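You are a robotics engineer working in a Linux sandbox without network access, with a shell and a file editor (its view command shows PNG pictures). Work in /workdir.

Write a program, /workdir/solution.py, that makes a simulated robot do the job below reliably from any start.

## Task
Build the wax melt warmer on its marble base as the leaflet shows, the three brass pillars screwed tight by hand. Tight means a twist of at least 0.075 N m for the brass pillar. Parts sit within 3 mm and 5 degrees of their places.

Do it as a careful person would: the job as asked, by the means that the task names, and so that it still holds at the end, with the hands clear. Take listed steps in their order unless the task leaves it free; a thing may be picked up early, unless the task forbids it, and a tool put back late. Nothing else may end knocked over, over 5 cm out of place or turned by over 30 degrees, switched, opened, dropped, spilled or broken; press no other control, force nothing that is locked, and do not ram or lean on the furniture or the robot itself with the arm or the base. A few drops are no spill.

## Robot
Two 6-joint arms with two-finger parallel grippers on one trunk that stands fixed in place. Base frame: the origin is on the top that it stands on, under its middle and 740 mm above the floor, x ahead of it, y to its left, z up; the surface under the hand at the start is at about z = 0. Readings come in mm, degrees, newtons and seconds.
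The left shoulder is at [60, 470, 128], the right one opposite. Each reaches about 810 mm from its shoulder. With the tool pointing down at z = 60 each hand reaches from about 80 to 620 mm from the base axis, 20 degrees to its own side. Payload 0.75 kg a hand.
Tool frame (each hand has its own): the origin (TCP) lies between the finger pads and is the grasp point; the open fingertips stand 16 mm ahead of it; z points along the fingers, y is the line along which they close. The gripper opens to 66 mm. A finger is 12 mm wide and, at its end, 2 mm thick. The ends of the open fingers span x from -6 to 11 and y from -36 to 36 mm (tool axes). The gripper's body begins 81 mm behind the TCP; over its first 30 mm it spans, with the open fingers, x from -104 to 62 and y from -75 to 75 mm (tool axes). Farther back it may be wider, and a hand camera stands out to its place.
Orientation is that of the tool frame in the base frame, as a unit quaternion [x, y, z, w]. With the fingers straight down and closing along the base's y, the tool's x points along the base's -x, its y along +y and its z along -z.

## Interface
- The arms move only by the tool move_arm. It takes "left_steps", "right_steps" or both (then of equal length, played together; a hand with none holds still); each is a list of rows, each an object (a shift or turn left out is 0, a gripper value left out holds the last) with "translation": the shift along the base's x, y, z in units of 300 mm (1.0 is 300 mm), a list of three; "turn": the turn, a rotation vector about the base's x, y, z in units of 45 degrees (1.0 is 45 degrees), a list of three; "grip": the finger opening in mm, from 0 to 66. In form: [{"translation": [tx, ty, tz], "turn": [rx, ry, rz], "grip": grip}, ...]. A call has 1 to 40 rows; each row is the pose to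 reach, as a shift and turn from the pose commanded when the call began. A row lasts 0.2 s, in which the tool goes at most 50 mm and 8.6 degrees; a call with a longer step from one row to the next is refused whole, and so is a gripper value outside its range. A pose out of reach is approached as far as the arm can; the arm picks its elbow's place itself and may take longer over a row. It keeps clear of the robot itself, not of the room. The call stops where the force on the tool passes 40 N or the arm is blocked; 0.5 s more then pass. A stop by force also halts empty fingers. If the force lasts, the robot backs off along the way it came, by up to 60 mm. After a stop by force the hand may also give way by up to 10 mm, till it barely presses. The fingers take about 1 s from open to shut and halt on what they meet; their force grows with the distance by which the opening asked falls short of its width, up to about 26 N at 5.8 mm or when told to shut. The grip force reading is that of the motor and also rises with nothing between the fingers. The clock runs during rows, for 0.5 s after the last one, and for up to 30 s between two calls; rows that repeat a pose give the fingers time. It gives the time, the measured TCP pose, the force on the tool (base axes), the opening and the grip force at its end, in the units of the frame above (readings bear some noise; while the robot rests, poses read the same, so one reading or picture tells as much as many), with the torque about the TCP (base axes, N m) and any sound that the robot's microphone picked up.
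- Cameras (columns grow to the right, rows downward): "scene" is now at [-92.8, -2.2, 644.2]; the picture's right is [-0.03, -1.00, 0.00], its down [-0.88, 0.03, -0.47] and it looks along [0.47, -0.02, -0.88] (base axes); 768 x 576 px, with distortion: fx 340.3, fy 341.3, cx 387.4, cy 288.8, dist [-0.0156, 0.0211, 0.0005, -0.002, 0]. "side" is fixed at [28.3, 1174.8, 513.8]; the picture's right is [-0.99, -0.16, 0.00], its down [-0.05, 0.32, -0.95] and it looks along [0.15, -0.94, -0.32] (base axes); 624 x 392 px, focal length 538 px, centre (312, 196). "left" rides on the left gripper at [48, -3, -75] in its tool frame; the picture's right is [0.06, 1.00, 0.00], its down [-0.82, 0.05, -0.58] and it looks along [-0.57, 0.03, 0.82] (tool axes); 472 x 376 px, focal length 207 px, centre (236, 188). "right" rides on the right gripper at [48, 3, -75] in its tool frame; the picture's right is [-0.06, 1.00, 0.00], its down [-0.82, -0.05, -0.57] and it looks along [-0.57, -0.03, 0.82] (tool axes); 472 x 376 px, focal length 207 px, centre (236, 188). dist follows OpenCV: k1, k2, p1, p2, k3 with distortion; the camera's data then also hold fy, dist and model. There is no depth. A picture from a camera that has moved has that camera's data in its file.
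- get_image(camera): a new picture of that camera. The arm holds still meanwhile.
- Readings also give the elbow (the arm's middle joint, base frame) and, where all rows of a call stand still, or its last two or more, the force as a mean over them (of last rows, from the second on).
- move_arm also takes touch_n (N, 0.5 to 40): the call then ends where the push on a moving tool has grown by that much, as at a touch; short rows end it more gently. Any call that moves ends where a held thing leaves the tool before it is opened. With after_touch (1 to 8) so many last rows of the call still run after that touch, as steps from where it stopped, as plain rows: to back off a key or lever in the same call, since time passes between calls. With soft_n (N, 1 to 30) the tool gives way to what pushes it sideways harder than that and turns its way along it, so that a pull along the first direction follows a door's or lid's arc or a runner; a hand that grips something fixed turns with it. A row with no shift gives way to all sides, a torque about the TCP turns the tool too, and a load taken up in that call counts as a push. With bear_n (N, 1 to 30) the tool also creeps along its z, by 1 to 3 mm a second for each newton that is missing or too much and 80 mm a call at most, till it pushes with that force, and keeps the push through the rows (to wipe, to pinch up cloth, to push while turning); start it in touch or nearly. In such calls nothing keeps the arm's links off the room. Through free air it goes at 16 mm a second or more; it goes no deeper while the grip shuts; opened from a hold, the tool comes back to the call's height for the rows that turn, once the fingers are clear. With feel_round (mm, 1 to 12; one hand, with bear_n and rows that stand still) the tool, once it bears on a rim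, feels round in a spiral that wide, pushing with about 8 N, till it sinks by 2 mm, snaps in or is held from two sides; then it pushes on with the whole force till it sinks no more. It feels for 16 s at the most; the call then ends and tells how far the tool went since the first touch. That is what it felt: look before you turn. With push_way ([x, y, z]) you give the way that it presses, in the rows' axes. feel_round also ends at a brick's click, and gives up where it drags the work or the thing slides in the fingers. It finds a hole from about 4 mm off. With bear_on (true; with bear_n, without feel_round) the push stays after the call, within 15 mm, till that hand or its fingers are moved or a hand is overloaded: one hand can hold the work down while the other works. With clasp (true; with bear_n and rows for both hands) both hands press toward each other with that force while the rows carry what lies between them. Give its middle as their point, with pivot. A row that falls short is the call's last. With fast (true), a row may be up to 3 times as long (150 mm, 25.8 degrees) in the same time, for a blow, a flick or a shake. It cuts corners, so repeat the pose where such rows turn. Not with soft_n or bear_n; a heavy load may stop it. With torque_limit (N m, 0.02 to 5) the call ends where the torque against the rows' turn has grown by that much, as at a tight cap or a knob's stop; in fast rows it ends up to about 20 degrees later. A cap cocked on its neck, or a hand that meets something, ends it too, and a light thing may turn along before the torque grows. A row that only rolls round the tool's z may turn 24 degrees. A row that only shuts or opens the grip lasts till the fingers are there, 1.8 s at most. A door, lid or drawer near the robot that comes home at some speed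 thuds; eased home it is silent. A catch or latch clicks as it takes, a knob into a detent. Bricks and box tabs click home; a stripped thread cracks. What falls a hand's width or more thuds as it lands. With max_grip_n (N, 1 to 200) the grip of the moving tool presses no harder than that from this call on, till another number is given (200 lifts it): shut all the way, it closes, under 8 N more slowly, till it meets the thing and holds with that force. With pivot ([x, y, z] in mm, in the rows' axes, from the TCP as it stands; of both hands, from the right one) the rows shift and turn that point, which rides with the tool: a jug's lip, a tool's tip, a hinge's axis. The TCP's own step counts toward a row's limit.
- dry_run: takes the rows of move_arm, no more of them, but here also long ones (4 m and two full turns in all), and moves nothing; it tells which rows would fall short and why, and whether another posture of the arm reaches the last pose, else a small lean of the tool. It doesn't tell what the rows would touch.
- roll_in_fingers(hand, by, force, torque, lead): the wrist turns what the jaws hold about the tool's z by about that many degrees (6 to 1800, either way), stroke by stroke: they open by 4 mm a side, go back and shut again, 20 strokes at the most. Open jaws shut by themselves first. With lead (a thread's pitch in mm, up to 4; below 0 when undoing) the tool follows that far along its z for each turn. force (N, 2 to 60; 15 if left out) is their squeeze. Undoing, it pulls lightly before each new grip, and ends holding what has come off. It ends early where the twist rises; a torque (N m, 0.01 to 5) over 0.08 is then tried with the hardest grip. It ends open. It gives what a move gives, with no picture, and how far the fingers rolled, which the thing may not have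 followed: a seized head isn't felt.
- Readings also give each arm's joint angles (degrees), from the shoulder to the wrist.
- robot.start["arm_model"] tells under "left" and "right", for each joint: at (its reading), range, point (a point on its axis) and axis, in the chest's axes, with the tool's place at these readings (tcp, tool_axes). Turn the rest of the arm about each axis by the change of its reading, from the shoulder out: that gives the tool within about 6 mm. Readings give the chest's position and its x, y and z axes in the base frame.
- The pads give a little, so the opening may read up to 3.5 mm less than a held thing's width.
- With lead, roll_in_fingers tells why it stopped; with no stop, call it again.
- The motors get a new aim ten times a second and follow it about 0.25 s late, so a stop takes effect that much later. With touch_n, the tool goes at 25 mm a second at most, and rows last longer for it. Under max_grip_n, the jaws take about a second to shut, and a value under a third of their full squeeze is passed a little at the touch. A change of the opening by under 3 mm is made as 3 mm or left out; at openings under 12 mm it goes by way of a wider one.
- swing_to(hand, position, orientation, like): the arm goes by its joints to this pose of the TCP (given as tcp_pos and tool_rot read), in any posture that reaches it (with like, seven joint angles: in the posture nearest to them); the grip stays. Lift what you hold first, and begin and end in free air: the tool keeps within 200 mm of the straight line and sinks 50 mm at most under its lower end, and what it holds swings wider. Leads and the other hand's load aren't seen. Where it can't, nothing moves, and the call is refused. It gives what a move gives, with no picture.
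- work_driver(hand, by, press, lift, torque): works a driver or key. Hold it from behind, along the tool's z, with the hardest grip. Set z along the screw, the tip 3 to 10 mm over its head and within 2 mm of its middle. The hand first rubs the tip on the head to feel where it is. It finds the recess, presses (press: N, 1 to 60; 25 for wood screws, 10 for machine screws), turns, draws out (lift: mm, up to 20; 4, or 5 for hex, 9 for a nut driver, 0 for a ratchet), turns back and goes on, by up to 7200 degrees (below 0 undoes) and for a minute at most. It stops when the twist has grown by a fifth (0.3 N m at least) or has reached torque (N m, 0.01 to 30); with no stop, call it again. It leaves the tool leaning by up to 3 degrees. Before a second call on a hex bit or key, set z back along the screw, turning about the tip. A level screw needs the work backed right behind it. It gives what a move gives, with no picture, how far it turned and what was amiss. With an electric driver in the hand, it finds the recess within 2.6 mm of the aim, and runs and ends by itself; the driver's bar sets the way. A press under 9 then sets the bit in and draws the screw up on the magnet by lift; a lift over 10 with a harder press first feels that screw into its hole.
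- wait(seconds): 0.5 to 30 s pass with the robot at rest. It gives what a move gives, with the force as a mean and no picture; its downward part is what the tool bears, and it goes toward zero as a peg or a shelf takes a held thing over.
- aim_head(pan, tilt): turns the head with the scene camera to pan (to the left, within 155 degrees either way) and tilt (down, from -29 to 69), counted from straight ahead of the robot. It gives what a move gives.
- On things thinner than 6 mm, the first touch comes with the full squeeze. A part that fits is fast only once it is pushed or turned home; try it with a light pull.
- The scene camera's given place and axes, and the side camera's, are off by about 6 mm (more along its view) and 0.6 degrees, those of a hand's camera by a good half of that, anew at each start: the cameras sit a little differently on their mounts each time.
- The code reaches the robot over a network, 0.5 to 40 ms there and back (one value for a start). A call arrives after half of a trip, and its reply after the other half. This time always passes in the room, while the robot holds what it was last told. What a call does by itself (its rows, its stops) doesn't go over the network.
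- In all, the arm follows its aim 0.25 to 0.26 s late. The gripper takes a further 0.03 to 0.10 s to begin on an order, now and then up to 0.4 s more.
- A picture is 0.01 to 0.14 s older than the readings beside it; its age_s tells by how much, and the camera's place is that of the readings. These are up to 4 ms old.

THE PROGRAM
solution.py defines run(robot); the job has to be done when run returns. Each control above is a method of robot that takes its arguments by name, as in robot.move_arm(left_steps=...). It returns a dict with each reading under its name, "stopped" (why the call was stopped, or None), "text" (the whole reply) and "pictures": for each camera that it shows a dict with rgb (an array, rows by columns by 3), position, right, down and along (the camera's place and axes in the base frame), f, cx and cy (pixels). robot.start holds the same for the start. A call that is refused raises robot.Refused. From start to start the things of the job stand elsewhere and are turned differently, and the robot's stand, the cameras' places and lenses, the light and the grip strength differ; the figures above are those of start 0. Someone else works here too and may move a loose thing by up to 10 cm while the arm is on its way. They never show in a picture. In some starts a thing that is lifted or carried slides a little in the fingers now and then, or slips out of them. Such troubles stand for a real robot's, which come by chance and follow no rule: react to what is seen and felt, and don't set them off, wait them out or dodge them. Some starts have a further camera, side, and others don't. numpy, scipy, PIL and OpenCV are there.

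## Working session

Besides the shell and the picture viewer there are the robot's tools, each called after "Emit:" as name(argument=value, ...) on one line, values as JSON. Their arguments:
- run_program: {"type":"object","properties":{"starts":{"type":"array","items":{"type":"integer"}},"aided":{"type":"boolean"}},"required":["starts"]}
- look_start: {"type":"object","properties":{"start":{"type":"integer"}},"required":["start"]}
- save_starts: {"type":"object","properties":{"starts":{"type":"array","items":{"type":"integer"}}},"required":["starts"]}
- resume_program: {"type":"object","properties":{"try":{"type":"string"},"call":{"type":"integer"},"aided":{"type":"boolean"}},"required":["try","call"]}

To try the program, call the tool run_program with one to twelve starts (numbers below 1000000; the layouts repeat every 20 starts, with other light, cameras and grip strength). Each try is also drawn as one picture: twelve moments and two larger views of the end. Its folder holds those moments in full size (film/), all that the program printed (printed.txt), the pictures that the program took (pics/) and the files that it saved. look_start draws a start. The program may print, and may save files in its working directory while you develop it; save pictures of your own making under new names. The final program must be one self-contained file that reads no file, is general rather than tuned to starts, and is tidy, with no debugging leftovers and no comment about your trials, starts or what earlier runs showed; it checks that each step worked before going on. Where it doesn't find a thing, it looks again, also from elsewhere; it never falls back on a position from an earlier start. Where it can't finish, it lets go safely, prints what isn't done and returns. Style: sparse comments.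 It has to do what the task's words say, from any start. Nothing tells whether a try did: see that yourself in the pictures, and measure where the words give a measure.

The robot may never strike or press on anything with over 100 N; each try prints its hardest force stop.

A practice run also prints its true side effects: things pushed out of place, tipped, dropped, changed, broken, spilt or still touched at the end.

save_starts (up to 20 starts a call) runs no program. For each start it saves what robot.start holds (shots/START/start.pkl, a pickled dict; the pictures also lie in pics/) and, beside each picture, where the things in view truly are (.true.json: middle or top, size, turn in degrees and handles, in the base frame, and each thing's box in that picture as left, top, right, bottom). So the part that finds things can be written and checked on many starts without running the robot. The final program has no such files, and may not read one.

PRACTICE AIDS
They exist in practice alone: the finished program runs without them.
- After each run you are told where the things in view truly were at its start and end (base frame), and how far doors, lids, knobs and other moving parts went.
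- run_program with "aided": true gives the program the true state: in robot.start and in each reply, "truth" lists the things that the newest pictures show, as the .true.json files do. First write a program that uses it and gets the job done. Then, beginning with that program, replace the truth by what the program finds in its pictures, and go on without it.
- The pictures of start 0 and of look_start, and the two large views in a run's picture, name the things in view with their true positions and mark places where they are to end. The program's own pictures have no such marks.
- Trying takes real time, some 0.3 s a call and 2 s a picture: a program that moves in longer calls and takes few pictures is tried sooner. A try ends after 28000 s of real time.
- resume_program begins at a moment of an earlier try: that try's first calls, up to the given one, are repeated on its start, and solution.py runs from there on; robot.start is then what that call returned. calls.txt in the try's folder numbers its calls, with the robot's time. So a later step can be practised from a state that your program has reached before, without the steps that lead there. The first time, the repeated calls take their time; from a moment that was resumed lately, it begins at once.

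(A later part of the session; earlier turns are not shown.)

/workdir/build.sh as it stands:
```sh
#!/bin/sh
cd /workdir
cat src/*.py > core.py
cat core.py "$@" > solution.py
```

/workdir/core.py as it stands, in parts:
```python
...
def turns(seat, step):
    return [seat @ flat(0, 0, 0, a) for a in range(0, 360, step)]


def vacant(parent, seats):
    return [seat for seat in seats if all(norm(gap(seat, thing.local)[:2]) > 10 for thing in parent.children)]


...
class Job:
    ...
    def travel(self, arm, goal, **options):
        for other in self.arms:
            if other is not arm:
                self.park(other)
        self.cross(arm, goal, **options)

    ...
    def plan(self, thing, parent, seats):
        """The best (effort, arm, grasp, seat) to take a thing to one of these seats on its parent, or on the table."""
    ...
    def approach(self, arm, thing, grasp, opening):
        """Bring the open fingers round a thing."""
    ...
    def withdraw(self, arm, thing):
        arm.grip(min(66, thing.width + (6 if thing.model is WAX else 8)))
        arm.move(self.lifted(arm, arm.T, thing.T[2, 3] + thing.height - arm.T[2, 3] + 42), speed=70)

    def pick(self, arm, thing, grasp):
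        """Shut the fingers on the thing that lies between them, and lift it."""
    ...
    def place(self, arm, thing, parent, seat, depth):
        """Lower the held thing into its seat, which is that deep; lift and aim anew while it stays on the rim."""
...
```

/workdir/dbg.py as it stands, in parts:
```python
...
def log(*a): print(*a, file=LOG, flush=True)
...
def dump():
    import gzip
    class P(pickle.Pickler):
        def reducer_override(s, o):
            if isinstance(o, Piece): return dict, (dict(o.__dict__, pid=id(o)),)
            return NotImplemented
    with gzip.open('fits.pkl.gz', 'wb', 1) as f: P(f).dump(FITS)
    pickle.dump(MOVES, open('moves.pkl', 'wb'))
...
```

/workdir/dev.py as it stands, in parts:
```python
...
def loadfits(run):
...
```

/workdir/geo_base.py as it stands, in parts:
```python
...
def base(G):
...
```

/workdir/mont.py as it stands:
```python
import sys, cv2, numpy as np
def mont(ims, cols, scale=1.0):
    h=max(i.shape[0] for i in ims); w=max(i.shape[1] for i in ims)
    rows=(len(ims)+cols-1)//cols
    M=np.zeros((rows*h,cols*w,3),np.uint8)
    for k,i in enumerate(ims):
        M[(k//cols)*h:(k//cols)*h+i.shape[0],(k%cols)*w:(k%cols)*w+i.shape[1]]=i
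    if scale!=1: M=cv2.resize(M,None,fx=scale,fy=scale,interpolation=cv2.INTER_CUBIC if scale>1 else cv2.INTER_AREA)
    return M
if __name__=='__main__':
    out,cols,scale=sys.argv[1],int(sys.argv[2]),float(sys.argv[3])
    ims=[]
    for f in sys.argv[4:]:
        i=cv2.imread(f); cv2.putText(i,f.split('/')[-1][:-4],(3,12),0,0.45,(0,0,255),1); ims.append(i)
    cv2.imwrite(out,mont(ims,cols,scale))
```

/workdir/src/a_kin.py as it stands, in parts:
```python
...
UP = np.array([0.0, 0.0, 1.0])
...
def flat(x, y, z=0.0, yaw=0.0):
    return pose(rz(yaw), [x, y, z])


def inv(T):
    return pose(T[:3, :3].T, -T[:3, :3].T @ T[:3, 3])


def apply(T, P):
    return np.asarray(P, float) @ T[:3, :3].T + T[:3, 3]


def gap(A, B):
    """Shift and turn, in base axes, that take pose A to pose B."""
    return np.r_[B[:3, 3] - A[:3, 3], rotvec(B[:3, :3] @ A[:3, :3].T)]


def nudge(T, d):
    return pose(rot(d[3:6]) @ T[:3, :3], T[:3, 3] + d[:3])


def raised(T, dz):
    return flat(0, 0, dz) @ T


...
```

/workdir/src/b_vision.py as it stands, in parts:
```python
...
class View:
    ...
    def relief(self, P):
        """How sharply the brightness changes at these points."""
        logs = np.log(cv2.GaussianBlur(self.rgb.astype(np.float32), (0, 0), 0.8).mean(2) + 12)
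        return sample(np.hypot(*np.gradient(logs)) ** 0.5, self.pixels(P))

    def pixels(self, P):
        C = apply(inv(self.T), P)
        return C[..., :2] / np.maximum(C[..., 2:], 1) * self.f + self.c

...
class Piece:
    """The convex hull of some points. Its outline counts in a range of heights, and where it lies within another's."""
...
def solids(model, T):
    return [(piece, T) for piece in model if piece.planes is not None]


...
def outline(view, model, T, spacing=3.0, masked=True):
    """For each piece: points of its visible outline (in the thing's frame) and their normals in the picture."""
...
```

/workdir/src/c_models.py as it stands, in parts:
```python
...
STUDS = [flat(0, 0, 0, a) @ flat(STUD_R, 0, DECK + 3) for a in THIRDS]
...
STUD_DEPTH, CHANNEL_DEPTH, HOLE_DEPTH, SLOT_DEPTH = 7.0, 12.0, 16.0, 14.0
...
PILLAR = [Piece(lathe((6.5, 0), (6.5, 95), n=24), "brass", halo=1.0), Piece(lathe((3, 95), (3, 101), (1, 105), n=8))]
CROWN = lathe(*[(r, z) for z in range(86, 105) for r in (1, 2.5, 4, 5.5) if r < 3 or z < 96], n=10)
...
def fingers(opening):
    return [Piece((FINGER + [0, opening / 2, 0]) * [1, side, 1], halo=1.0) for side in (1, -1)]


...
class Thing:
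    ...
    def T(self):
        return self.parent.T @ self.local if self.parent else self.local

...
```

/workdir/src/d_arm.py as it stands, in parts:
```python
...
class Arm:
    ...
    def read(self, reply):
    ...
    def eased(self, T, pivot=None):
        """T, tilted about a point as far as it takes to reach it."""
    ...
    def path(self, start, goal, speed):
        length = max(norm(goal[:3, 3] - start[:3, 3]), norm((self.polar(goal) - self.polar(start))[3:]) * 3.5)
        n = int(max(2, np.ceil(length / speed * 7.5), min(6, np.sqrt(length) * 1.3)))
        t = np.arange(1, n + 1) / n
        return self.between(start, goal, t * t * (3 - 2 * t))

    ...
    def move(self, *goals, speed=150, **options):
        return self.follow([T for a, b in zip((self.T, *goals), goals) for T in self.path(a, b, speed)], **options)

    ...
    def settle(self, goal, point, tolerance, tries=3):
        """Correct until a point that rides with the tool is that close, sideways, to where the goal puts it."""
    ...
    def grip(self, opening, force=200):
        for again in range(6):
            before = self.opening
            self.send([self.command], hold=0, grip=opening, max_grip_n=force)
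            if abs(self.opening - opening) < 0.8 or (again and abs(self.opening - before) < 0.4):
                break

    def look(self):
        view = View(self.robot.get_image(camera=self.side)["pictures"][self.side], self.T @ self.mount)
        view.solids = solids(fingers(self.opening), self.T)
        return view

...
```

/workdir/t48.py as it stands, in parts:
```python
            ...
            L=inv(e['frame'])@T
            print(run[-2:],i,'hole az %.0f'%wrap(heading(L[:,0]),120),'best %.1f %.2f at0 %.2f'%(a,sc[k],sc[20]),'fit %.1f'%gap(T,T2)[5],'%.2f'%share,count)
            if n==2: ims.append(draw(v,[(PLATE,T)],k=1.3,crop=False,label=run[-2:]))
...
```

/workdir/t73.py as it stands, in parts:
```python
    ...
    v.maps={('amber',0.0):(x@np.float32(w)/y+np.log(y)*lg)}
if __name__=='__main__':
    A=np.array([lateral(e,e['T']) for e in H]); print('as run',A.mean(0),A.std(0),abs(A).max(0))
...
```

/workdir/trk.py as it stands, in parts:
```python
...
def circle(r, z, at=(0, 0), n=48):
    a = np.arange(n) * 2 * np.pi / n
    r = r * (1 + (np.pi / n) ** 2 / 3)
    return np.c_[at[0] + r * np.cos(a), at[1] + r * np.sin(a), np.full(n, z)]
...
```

View /workdir/v/a.png

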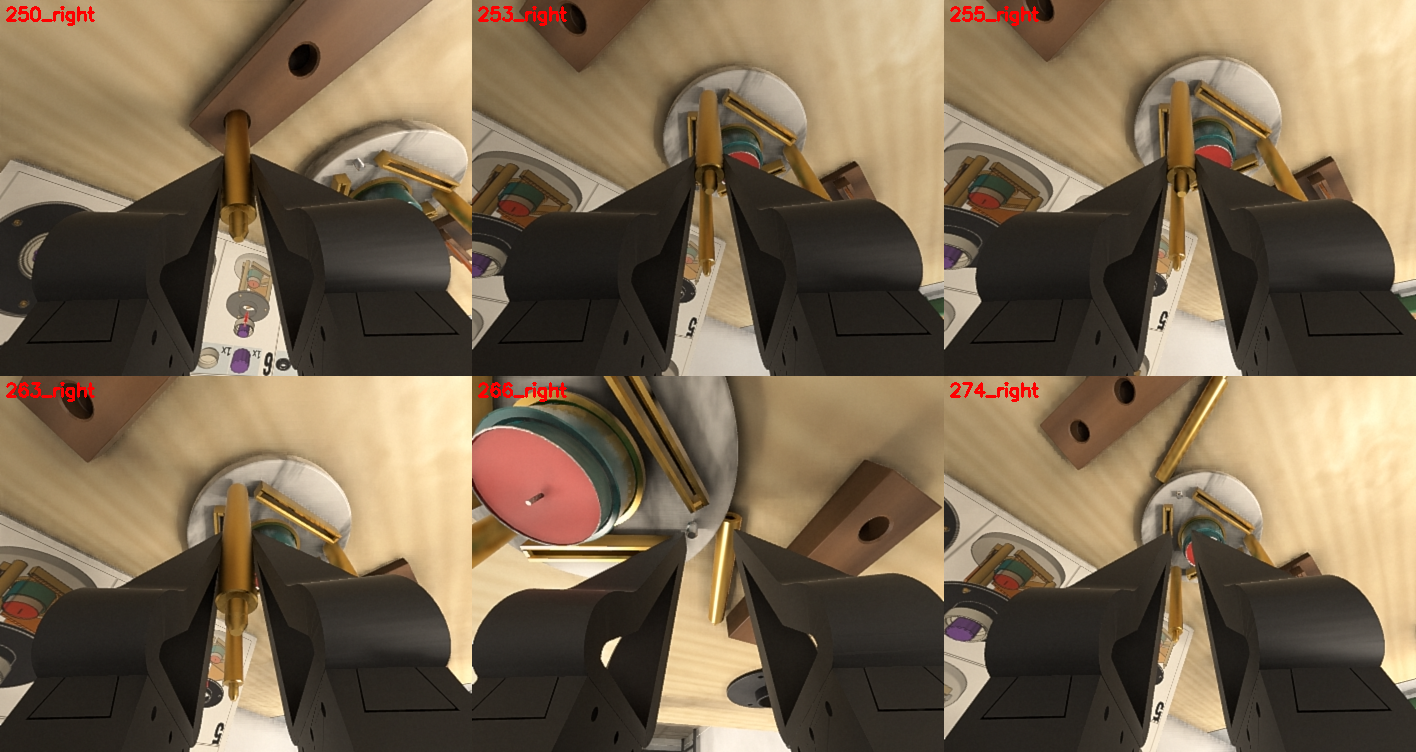

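```bash
cd /workdir && cat dev.py | head -60; cat > t79.py <<'EOF'
from dev import *
import json
F=loadfits('048_start9')
f=F[96]; v=f['view']; T0=f['T0']
import copy
ref=copy.copy(v); ref.rgb=cv2.imread('runs/048_start9/pics/250_right.png')[...,::-1].copy(); ref.maps={}
crown=ref.relief(apply(T0,CROWN))
for i in (96,99,102):
    f=F[i]; v=f['view']; T=v.T@inv(F[96]['view'].T)@T0
    zs=np.arange(-30,12,0.5); out=[]
    for z in zs:
        sh=np.array([[x,y,z] for x in np.arange(-3,3.1,1) for y in np.arange(-1.5,1.6,.5)])
        fr=f['frame']
        P=apply(T,CROWN)+(sh@np.array([fr[:3,0],fr[:3,1],T[:3,2]]))[:,None]
        c=np.corrcoef(crown,v.relief(P))[0,1:]; c0=c[sh[:,0]==0].max()
        out.append((z,c0,c.max(),sh[c.argmax()][0]))
    out=np.array(out); print(i, out[out[:,1].argmax()].round(2), out[out[:,2].argmax()].round(2)); print(' '.join('%d:%.2f'%(o[0],o[1]) for o in out[::2]))
EOF
python3 t79.py
```

```text
from core import *
import pickle, json, glob, time
from mont import mont
np.set_printoptions(suppress=True,linewidth=200,precision=2)
def draw(view, items, k=3, crop=True, pad=15, flip=True, label=None):
    im = cv2.resize(view.rgb[..., ::-1], None, fx=k, fy=k, interpolation=cv2.INTER_CUBIC)
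    U=[]
    for model,T in items:
        for p,P,n in outline(view, model, T):
            for u in view.pixels(apply(T,P)):
                cv2.circle(im, tuple(((u + .5) * k - .5).round().astype(int).tolist()), 1 if k>1.5 else 0, (255, 0, 0) if p.tint not in('black','teal','purple') else (0,0,255), -1); U.append(u)
    if crop and U:
        U=np.array(U); a=(np.maximum((U.min(0)-pad)*k,0)).astype(int); b=((U.max(0)+pad)*k).astype(int)
        im=im[a[1]:b[1],a[0]:b[0]]
    im=np.ascontiguousarray(im[::-1, ::-1] if flip else im)
    if label: cv2.putText(im,label,(3,12),0,0.45,(0,0,255),1)
    return im
class Fake:
    def __init__(s,st): s.start=st
def start(s): return pickle.load(open(f'shots/{s}/start.pkl','rb'))
def truth(s):
    out=[]
    for f in glob.glob(f'shots/{s}/pics/000_*.true.json'):
        for t in json.load(open(f))['things']:
            if not any(o['name']==t['name'] and o['centre']==t['centre'] for o in out): out.append(t)
    return out
def loadfits(run):
    import gzip
    F=pickle.load(gzip.open(glob.glob(f'runs/{run}*/fits.pkl.gz')[0]))
    memo={}
    def pc(d):
        if id(d) not in memo:
            p=Piece.__new__(Piece); p.__dict__.update(d); memo[id(d)]=p
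        return memo[id(d)]
    for e in F:
        v=View.__new__(View); v.rgb,v.f,v.c,v.T,v.maps=e['rgb'],e['f'],e['c'],e['cam'],{}
        v.solids=[(pc(p),T) for p,T in e['solids']]; e['view']=v; e['model']=[pc(p) for p in e['model']]
    return F
def show(run,idx,cols=4,k=2,crop=True,out='v/a.png',scale=1,pad=25):
    F=loadfits(run) if isinstance(run,str) else run
    cv2.imwrite(out,mont([draw(F[i]['view'],[(F[i]['model'],F[i]['T'])],k=k,crop=crop,pad=pad,label=f"{i} {F[i]['who']} {F[i]['share']:.2f}") for i in idx],cols,scale))
def revive(F):
    memo={}
    def pc(d):
        if id(d) not in memo:
            p=Piece.__new__(Piece); p.__dict__.update(d); memo[id(d)]=p
        return memo[id(d)]
    for e in F:
        v=View.__new__(View); v.rgb,v.f,v.c,v.T,v.maps=e['rgb'],e['f'],e['c'],e['cam'],{}
        v.solids=[(pc(p),T) for p,T in e['solids']]; e['view']=v; e['model']=[pc(p) for p in e['model']]
    return F
96 [-25.5    0.42   0.42   0.  ] [-24.     0.36   0.43   1.  ]
-30:-0.04 -29:0.05 -28:0.16 -27:0.30 -26:0.41 -25:0.41 -24:0.36 -23:0.31 -22:0.25 -21:0.17 -20:0.08 -19:0.03 -18:0.02 -17:0.02 -16:0.03 -15:0.05 -14:0.06 -13:0.11 -12:0.15 -11:0.19 -10:0.22 -9:0.24 -8:0.23 -7:0.21 -6:0.20 -5:0.22 -4:0.21 -3:0.20 -2:0.19 -1:0.20 0:0.20 1:0.19 2:0.19 3:0.19 4:0.18 5:0.16 6:0.16 7:0.15 8:0.13 9:0.13 10:0.10 11:0.07
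99 [-24.5    0.37   0.37   0.  ] [-20.     0.11   0.4    3.  ]
-30:-0.04 -29:-0.03 -28:0.04 -27:0.13 -26:0.21 -25:0.32 -24:0.37 -23:0.34 -22:0.24 -21:0.13 -20:0.11 -19:0.11 -18:0.09 -17:0.07 -16:0.07 -15:0.06 -14:0.06 -13:0.08 -12:0.11 -11:0.15 -10:0.23 -9:0.33 -8:0.31 -7:0.26 -6:0.18 -5:0.06 -4:0.06 -3:0.09 -2:0.09 -1:0.07 0:0.06 1:0.08 2:0.09 3:0.09 4:0.11 5:0.08 6:0.07 7:0.10 8:0.07 9:0.08 10:0.05 11:0.08
102 [6.5 0.6 0.6 0. ] [6.5 0.6 0.6 0. ]
-30:0.03 -29:0.05 -28:0.07 -27:0.09 -26:0.10 -25:0.12 -24:0.14 -23:0.16 -22:0.17 -21:0.18 -20:0.19 -19:0.19 -18:0.18 -17:0.17 -16:0.17 -15:0.18 -14:0.19 -13:0.20 -12:0.19 -11:0.15 -10:0.18 -9:0.14 -8:0.12 -7:0.14 -6:0.11 -5:0.08 -4:0.06 -3:0.06 -2:0.08 -1:0.10 0:0.10 1:0.12 2:0.10 3:0.12 4:0.26 5:0.32 6:0.56 7:0.48 8:0.21 9:0.26 10:0.19 11:0.11
```

```bash
cd /workdir && grep -H "SLID" runs/0{29,30,37,38,41,43,45,46,47,48}_start*/log.txt | sed 's/runs.//; s/.log.txt: *SLID//' | cut -c1-110 | awk '{k=$1" "$5" "$6; if (c[k]++<2) print}' | head -70; echo; grep -h "crown" runs/0{37,43,48}_start*/log.txt | awk '{printf "%.1f\n", $3}' | sort -n | uniq -c | tr '\n' ' '
```

```text
029_start10 t652 c358 f144 amber pane [ 2.  -0.3 -2.8  0.  -0.  -0.2]
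029_start10 t667 c365 f148 amber pane [-5.6  0.2  1.1 -0.  -6.5 -0.1]
029_start11 t762 c356 f144 amber pane [ 2.3  0.2 -1.9 -0.2 -0.  -0. ]
029_start13 t518 c291 f115 amber pane [ 2.8  1.   6.  -0.5  0.   0.3]
029_start13 t596 c325 f133 amber pane [ 0.1 -0.1  5.5  0.  -1.5  0.1]
029_start14 t238 c112 f77 brass pillar [-6.   0.2 -0.2  0.1 -5.2  0. ]
029_start15 t118 c42 f33 teal holder [ 0.7  0.2  2.6  0.1  2.7 -0. ]
029_start16 t421 c223 f101 brass pillar [ 3.1 -0.1 -2.   0.   3.1  0. ]
029_start16 t572 c309 f127 amber pane [ 2.4 -0.2  7.7  0.3 -0.5 -0.2]
029_start16 t610 c327 f136 amber pane [ 2.6 -0.4  6.2  0.3  0.  -0.1]
029_start19 t120 c40 f28 teal holder [ 0.6  0.1  5.3  0.   1.2 -0. ]
029_start19 t541 c296 f119 amber pane [ 0.8 -0.3  5.   0.5 -0.5 -0.3]
029_start40 t397 c215 f94 brass pillar [-0.4  0.2 16.8 -0.3 -0.2 -0. ]
029_start41 t152 c55 f41 night light [ 0.9 -0.3  3.7  0.1  0.4 -0. ]
029_start41 t192 c81 f60 brass pillar [ 5.1 -0.1 -1.2 -0.1  4.3  0. ]
029_start42 t264 c136 f103 teal holder [ 0.1 -0.2  5.5 -0.   3.  -0. ]
029_start42 t735 c416 f207 amber pane [-0.  -0.   7.7  0.1 -3.  -0.3]
029_start42 t738 c418 f209 amber pane [-0.6 -0.6 -5.5  0.2  0.  -0.1]
030_start46 t535 c292 f123 amber pane [ 2.5 -0.7 -2.4  0.6  0.  -0.4]
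030_start46 t621 c333 f152 top plate [ 0.5  0.   0.7  1.5 -0.1  3. ]
030_start49 t509 c272 f116 amber pane [ 2.2 -0.5  5.8  0.1  0.   0.2]
030_start49 t511 c274 f118 amber pane [-6.3  0.2  3.7  0.4 -3.5  0.3]
030_start50 t195 c90 f61 brass pillar [ 2.2  0.7 -2.3 -0.4  2.1  0.1]
030_start52 t321 c160 f81 brass pillar [ 4.3 -0.3 -3.1  0.1  4.4 -0. ]
030_start52 t590 c319 f124 amber pane [ 1.5 -0.5  3.8  0.5  0.  -0.3]
030_start54 t533 c301 f115 amber pane [ 1.  -0.1  2.9  0.3  0.  -0.2]
030_start54 t621 c338 f133 amber pane [ 4.6 -0.5  9.9  0.4  2.  -0.1]
037_start56 t216 c87 f60 brass pillar [ 3.9 -0.3 -1.3  0.3  3.5 -0.1]
037_start56 t226 c94 f63 brass pillar [ 2.8 -0.1 -1.1  0.2  2.6 -0.1]
037_start59 t204 c86 f60 brass pillar [ 6.8  0.1 -1.7 -0.1  5.8  0. ]
037_start61 t309 c158 f81 brass pillar [ 2.8 -0.2 -1.7  0.1  2.6 -0. ]
037_start61 t597 c330 f129 amber pane [ 2.5 -0.6 -1.9  0.2 -0.  -0.6]
037_start62 t509 c278 f113 amber pane [ 1.  -0.3  2.8  0.1  0.   0.2]
037_start63 t219 c99 f66 brass pillar [ 2.6  0.  -1.8 -0.   2.5  0. ]
037_start63 t488 c266 f122 brass pillar [ 5.6 -0.5 -2.3  0.3  4.8 -0.1]
037_start64 t611 c318 f138 amber pane [ 1.1 -0.2  3.4  0.2 -1.5 -0.3]
037_start64 t656 c336 f150 amber pane [ 1.4 -0.1  2.8  0.  -0.  -0.5]
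037_start65 t597 c319 f133 amber pane [ 3.1 -0.6 -1.9  0.4 -0.  -0.5]
038_start10 t1032 c399 f99 brass pillar [ 7.3  0.1 -4.1  0.1  6.8 -0.1]
038_start10 t1051 c413 f105 brass pillar [ 3.7 -0.6 -2.6  0.1  3.7 -0.1]
038_start10 t1402 c607 f175 amber pane [ 1.4 -0.1 -2.7  0.  -0.5 -0.5]
038_start10 t1606 c681 f209 top plate [0.5 0.  1.2 1.2 0.  3.2]
038_start9 t909 c391 f115 brass pillar [ 4.4 -0.3 -1.4  0.3  3.9 -0. ]
041_start2 t359 c125 f35 teal holder [-1.8 -0.1  6.3 -0.   0.2  0. ]
041_start2 t1189 c528 f142 amber pane [ 0.7 -0.4 -0.3  0.1  3.  -0. ]
041_start5 t1378 c564 f160 amber pane [-4.8  0.5 -1.6 -0.3 -4.5  0.6]
041_start5 t1415 c583 f173 amber pane [-1.1  0.6  8.2 -1.   0.   0. ]
043_start70 t580 c309 f122 amber pane [ 1.4  0.  -2.7  0.  -0.5  0. ]
043_start71 t125 c41 f29 teal holder [ 1.2  0.3  2.8 -0.  -0.   0. ]
043_start72 t341 c164 f89 brass pillar [-4.1 -0.8  1.5  0.5 -3.6 -0.2]
043_start72 t348 c169 f92 brass pillar [ 3.6  0.1 -3.2  0.   3.9 -0. ]
043_start72 t581 c309 f128 amber pane [ 2.1  0.   2.2 -0.  -0.  -0. ]
043_start72 t844 c429 f202 wax melt [ 0.1  0.1 -3.4 -0.   0.1 -0. ]
043_start74 t118 c40 f28 teal holder [-2.3 -0.1  6.6 -0.   0.  -0. ]
043_start74 t210 c89 f59 brass pillar [ 4.5 -0.4 -1.1  0.4  3.9 -0.1]
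043_start77 t633 c332 f131 amber pane [ 2.1  0.  -2.3  0.  -0.5 -0. ]
043_start78 t141 c56 f41 teal holder [ 0.1 -0.1  3.5  0.   0.  -0. ]
045_start3 t120 c41 f29 teal holder [ 0.1 -0.3  5.7 -0.   0.1 -0. ]
046_start0 t1671 c506 f53 brass pillar [-1.3  0.4 -3.2  0.   2.7  0.3]
046_start0 t1754 c536 f65 brass pillar [ 0.2 -0.3  4.3 -0.  -3.8 -0.3]
047_start2 t241 c81 f34 teal holder [-2.1 -0.3  6.3 -0.   0.2 -0. ]
048_start10 t435 c231 f102 brass pillar [ 3.4 -0.2 -1.3  0.1  3.  -0. ]
048_start10 t602 c321 f126 amber pane [ 2.5  0.  -3.4 -0.  -0.  -0. ]
048_start10 t649 c340 f134 amber pane [ 1.5  0.  -2.7 -0.  -0.5  0. ]
048_start10 t880 c419 f165 top plate [ 0.5 -0.   5.8  0.3 -0.1  6. ]

      4 -0.1       4 -0.0       4 0.0      13 0.1       4 0.2       9 0.3      22 0.4      48 0.5      75 0.6     138 0.7     186 0.8      33 0.9 
```

```bash
cd /workdir && for f in runs/0{37,43,48}_start*/log.txt; do grep -H "^   down (0, 0) 2.0" $f; done | sed 's/.*\] \[//; s/\]//' | awk -F, '{printf "%d\n", $3}' | sort -n | uniq -c | tr '\n' ' '; echo; grep -H "crown" runs/0{37,43,48}_start*/log.txt | awk '$4<0.6 || $3>2 || $3<-2' | sed 's/runs.//; s/.log.txt: *crown//' | tr '\n' ';'
```

```text
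      1 -2       5 -1      24 0      33 1       6 2       4 3       1 4       7 5       4 6       1 7       3 8       2 9       2 10       2 11       2 12       1 13       1 24 
037_start55 0.0 0.54;037_start55 0.0 0.59;037_start55 0.0 0.54;037_start55 1.25 0.46;037_start55 -0.25 0.51;037_start56 0.0 0.15;037_start56 0.0 0.17;037_start56 0.0 0.06;037_start56 0.0 0.04;037_start56 0.0 0.04;037_start56 0.0 0.05;037_start56 0.0 0.57;037_start56 0.0 0.55;037_start56 0.0 0.56;037_start57 0.0 0.59;037_start57 0.0 0.41;037_start57 0.0 0.37;037_start57 0.0 0.35;037_start57 0.0 0.25;037_start57 0.0 0.25;037_start57 0.0 0.27;037_start57 0.0 0.30;037_start57 0.0 0.30;037_start57 0.0 0.09;037_start57 -0.25 0.11;037_start58 0.0 0.50;037_start58 0.0 0.55;037_start59 0.0 0.02;037_start59 0.0 0.02;037_start59 0.0 -0.00;037_start59 0.0 -0.02;037_start59 0.0 0.27;037_start59 0.0 0.25;037_start60 0.0 0.47;037_start60 0.0 0.40;037_start60 0.0 0.40;037_start60 0.0 0.55;037_start60 0.25 0.51;037_start60 0.0 0.55;037_start60 0.0 0.56;037_start61 0.0 0.57;037_start61 0.0 0.57;037_start61 1.0 0.51;037_start61 -0.25 0.50;037_start61 0.5 0.54;037_start61 -0.25 0.55;037_start62 0.0 0.59;037_start62 0.0 0.59;037_start63 0.5 0.54;037_start63 0.0 0.54;037_start63 0.0 0.49;037_start63 0.0 0.49;037_start63 0.0 0.43;037_start63 0.0 0.43;037_start63 0.0 0.43;037_start63 0.0 0.43;037_start63 0.0 0.44;037_start63 0.0 0.43;037_start63 0.0 0.42;037_start63 1.0 0.12;037_start63 0.0 0.12;037_start63 0.0 0.15;037_start63 0.0 0.14;037_start64 -2.75 0.35;037_start64 0.25 0.43;037_start64 0.0 0.48;037_start64 0.0 0.50;037_start64 0.0 0.59;037_start64 0.0 0.59;037_start64 0.0 0.49;037_start64 0.0 0.49;037_start64 0.0 0.48;037_start64 0.0 0.48;037_start66 -0.25 0.57;043_start68 0.5 0.58;043_start68 -0.25 0.57;043_start69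 0.25 0.57;043_start69 0.0 0.42;043_start69 0.0 0.42;043_start69 0.5 0.42;043_start69 0.0 0.41;043_start69 0.0 0.58;043_start70 -0.25 0.44;043_start70 0.0 0.42;043_start71 -0.25 0.52;043_start71 0.0 0.54;043_start72 0.0 0.53;043_start72 0.0 0.54;043_start72 -0.5 0.48;043_start72 0.0 0.50;043_start72 0.5 0.50;043_start72 0.0 0.54;043_start72 1.5 0.53;043_start72 -0.25 0.53;043_start72 0.0 0.58;043_start72 0.0 0.53;043_start73 -0.25 0.42;043_start73 0.0 0.36;043_start74 0.0 0.13;043_start74 0.0 0.14;043_start74 0.0 -0.02;043_start74 0.0 -0.02;043_start74 0.25 0.58;043_start74 0.0 0.53;043_start74 0.0 0.52;043_start74 0.0 0.48;043_start74 0.0 0.47;043_start75 0.0 0.54;043_start75 -0.5 0.52;043_start75 -0.25 0.34;043_start75 0.0 0.35;043_start75 0.25 0.40;043_start75 -0.25 0.45;043_start75 0.75 0.34;043_start75 -0.25 0.38;043_start76 0.0 0.55;043_start76 0.0 0.55;043_start76 0.5 0.53;043_start76 -0.25 0.50;043_start76 -0.25 0.57;043_start76 0.0 0.52;043_start76 0.25 0.47;043_start76 0.0 0.47;043_start76 -0.25 0.59;043_start76 0.0 0.55;043_start76 0.0 0.54;043_start76 0.0 0.53;048_start10 0.75 0.56;048_start10 -0.25 0.59;048_start10 0.0 0.59;048_start10 0.5 0.49;048_start10 0.0 0.52;048_start10 0.0 0.52;048_start10 0.0 0.57;048_start9 0.0 -0.09;048_start9 0.0 -0.06;048_start9 0.0 -0.07;048_start9 0.0 -0.07;048_start9 0.0 0.11;048_start9 0.0 0.11;
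```

```bash
cd /workdir && cat > t80.py <<'EOF'
from dev import *
import re, copy, os
S=[]
for d in sorted(glob.glob('runs/037_start*')+glob.glob('runs/038_start*')+glob.glob('runs/041_start*')+glob.glob('runs/043_start*')+glob.glob('runs/048_start*')):
    if not os.path.exists(d+'/fits.pkl.gz'): continue
    F=loadfits(d[5:]+'/../'+d[5:]); log=open(d+'/log.txt').read()
    picks=[(int(m[1]),m[2]) for m in re.finditer(r' pick t\d+ c\d+ f(\d+) (\w) brass pillar',log)]
    files={s:sorted(glob.glob(d+'/pics/*_%s.png'%n),key=lambda f:int(os.path.basename(f).split('_')[0])) for s,n in (('l','left'),('r','right'))}
    ims={}
    def im(f):
        if f not in ims: ims[f]=cv2.imread(f)[...,::-1]
        return ims[f]
    for n,(k,s) in enumerate(picks):
        if k>=len(F) or F[k]['who']!='in_hand': continue
        j=[i for i,f in enumerate(files[s]) if np.array_equal(im(f),F[k]['rgb'])]
        if not j: print('no pic',d,k); continue
        f=F[k]; tool=f['frame']@flat(0,0,-8); mount=inv(tool)@f['cam']; local=inv(tool)@f['T0']
        views=[]; last=None
        for i in range(k,len(F)):
            e=F[i]
            if e['by'] in('stroke','seated') or (n+1<len(picks) and i>=picks[n+1][0]): break
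            if e['who']=='in_hand' and e['name']=='brass pillar' and (last is None or not np.array_equal(last,e['rgb'])):
                last=e['rgb']; t=e['frame']@flat(0,0,-8)
                views.append(dict(i=i,rgb=e['rgb'],tool=t,T0=inv(t)@e['T0'],T=inv(t)@F[i+1]['T'],solids=[(p.P,inv(t)@T) for p,T in e['view'].solids]))
        S.append(dict(run=d[5:],k=k,ref=im(files[s][j[0]-1]).copy(),f=f['f'],c=f['c'],mount=mount,local=local,views=views))
pickle.dump(S,open('rods.pkl','wb')); print(len(S),sum(len(s['views']) for s in S))
EOF
python3 t80.py
cat > rod.py <<'EOF'
from dev import *
S=pickle.load(open('rods.pkl','rb'))
def mk(s,rgb):
    v=View.__new__(View); v.rgb,v.f,v.c,v.T,v.maps=rgb,s['f'],s['c'],s['mount'],{}
    v.solids=solids(fingers(13),np.eye(4)); return v
EOF
cat > t81.py <<'EOF'
from rod import *
tiles=[]
for n,s in enumerate(S):
    ref=mk(s,s['ref']); T=s['local']; crown=ref.relief(apply(T,CROWN)); v=mk(s,s['views'][0]['rgb'])
    sh=np.array([[z,y] for z in np.arange(-34,10,.5) for y in np.arange(-1.5,1.6,.5)])
    c=np.corrcoef(crown,v.relief(apply(T,CROWN)+(sh@[T[:3,2],[0,1,0]])[:,None]))[0,1:]
    z=sh[c.argmax(),0]
    if abs(z)>2 or c.max()<.5:
        print(n,s['run'],s['k'],z,'%.2f'%c.max(),'at0 %.2f'%c[abs(sh[:,0])<1].max(),len(s['views']))
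        for rgb in [s['ref']]+[w['rgb'] for w in s['views'][:1]]:
            im=cv2.resize(rgb[60:270,186:286,::-1],None,fx=1.5,fy=1.5,interpolation=cv2.INTER_CUBIC).copy(); cv2.putText(im,'%d %.0f'%(n,z),(3,14),0,.5,(0,0,255),1); tiles.append(im)
cv2.imwrite('v/a.png',mont(tiles,12,1))
EOF
python3 t81.py
```

```text
108 352
27 037_start64 56 -2.5 0.57 at0 0.12 3
37 038_start10 85 9.5 0.26 at0 0.06 11
39 038_start4 70 0.5 0.50 at0 0.50 3
107 048_start9 96 -25.5 0.42 at0 0.20 3
```

View /workdir/v/a.png

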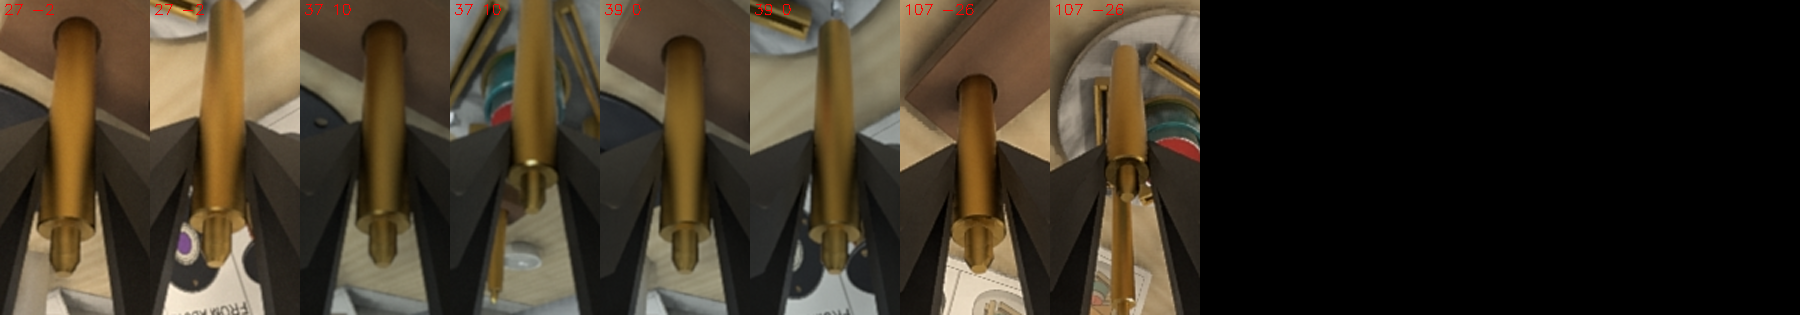

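```bash
cd /workdir && cat > t82.py <<'EOF'
from rod import *
tiles=[]
def tile(s,rgb,T,lab):
    v=mk(s,rgb); k=2
    im=cv2.resize(rgb[...,::-1],None,fx=k,fy=k,interpolation=cv2.INTER_CUBIC).copy()
    for p,P,n in outline(v,[PILLAR[0],Piece(PILLAR[1].P,'brass')],T,5):
        for u in v.pixels(apply(T,P)): cv2.circle(im,tuple(((u+.5)*k-.5).round().astype(int).tolist()),1,(255,0,0),-1)
    im=im[30*k:265*k,200*k:272*k].copy(); cv2.putText(im,lab,(3,14),0,.5,(0,0,255),1); return im
if __name__=='__main__':
  for n,s in enumerate(S):
    for j,w in enumerate(s['views']):
        g=gap(w['T0'],w['T'])
        if abs(g[4])>2.4 and n!=37:
            print(n,s['run'],j,len(s['views']),g.round(1))
            tiles+= [tile(s,s['views'][j-1]['rgb'] if j else s['ref'],w['T0'],'%d.%d'%(n,j-1)),tile(s,w['rgb'],w['T'],'%d.%d %.1f'%(n,j,g[4]))]
  cv2.imwrite('v/a.png',mont(tiles,12,1))
EOF
python3 t82.py
```

```text
3 037_start56 2 5 [ 3.9 -0.3 -1.3  0.3  3.5 -0.1]
3 037_start56 3 5 [ 2.8 -0.1 -1.1  0.2  2.6 -0.1]
12 037_start59 2 4 [ 6.8  0.1 -1.7 -0.1  5.8  0. ]
19 037_start61 2 3 [ 2.7 -0.2 -1.9  0.1  2.6 -0. ]
24 037_start63 4 8 [ 2.6  0.  -1.8 -0.   2.5  0. ]
26 037_start63 2 4 [ 5.6 -0.5 -2.3  0.3  4.8 -0.1]
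50 038_start9 2 4 [ 4.4 -0.3 -1.4  0.3  3.9 -0. ]
76 043_start72 1 3 [-4.1 -0.8  1.5  0.5 -3.6 -0.2]
76 043_start72 2 3 [ 3.5  0.1 -3.4  0.   3.9 -0. ]
81 043_start74 2 4 [ 4.5 -0.4 -1.1  0.4  3.9 -0.1]
96 048_start10 2 3 [ 2.7  0.  -1.4 -0.   2.4  0. ]
98 048_start10 2 4 [ 3.4 -0.2 -1.3  0.1  3.  -0. ]
```

View /workdir/v/a.png

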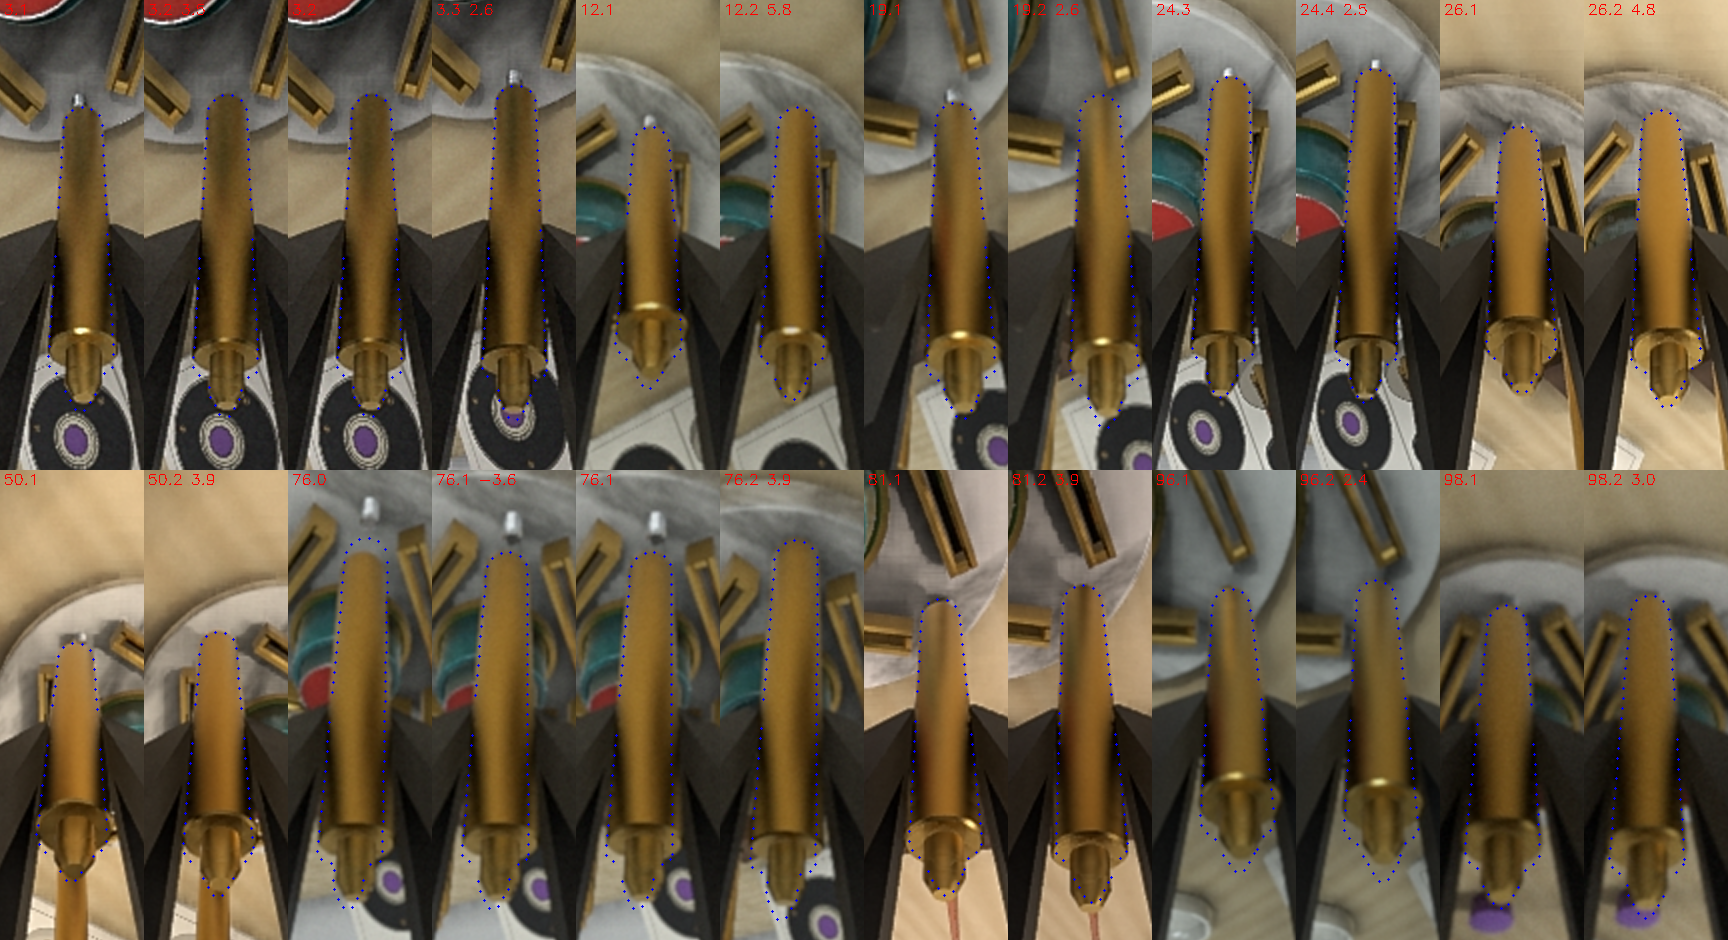

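```bash
cd /workdir && cat > xslide.py <<'EOF'

import gzip
SAMPLES = []
_add = Job.add_pillar
def add(J):
    rng = np.random.default_rng(int(J.base.T[0, 3] * 1000) + len(SAMPLES))
    loose = [t for t in J.all if t.model is PILLAR and t.parent is not J.base]
    seats = [s for seat in vacant(J.base, STUDS) for s in turns(seat, 15)]
    _, arm, grasp, seat, thing = min((J.plan(t, J.base, seats) + (t,) for t in loose), key=score_of)
    block, hole = thing.parent, thing.local
    for d in rng.permutation([rng.uniform(-10, -3), rng.uniform(3, 12), rng.uniform(12, 20), rng.uniform(20, 28)])[:3]:
        J.approach(arm, thing, grasp, 32)
        arm.grip(0); v = arm.look(); before = arm.T
        aside = apply(inv(arm.T) @ thing.T, UP * thing.grip)[1]
        s = dict(run='x', ref=v.rgb, f=v.f, c=v.c, mount=arm.mount, local=inv(arm.T) @ nudge(thing.T, np.r_[-arm.T[:3, 1] * aside, 0, 0, 0]), views=[])
        arm.grip(24); arm.move(raised(before, d), speed=50); arm.settle(raised(before, d), before[:3, 3] + UP * d, 0.7)
        J.pick(arm, thing, grasp)
        s['true'] = thing.local
        for h in (42, 15):
            goal = arm.eased(J.base.T @ seat @ flat(0, 0, h) @ inv(thing.local))
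            J.travel(arm, goal); s['views'].append(dict(rgb=arm.look().rgb))
        SAMPLES.append(s); pickle.dump(SAMPLES, gzip.open('slides.pkl.gz', 'wb', 1))
        J.place(arm, thing, block, hole, HOLE_DEPTH); J.withdraw(arm, thing)
    _add(J)
Job.add_pillar = add
_steps = Job.steps
Job.steps = lambda J: _steps(J)[:6]
def say(*a): log(*a)
EOF
./build.sh dbg.py xslide.py
```

```text
(no output)
```

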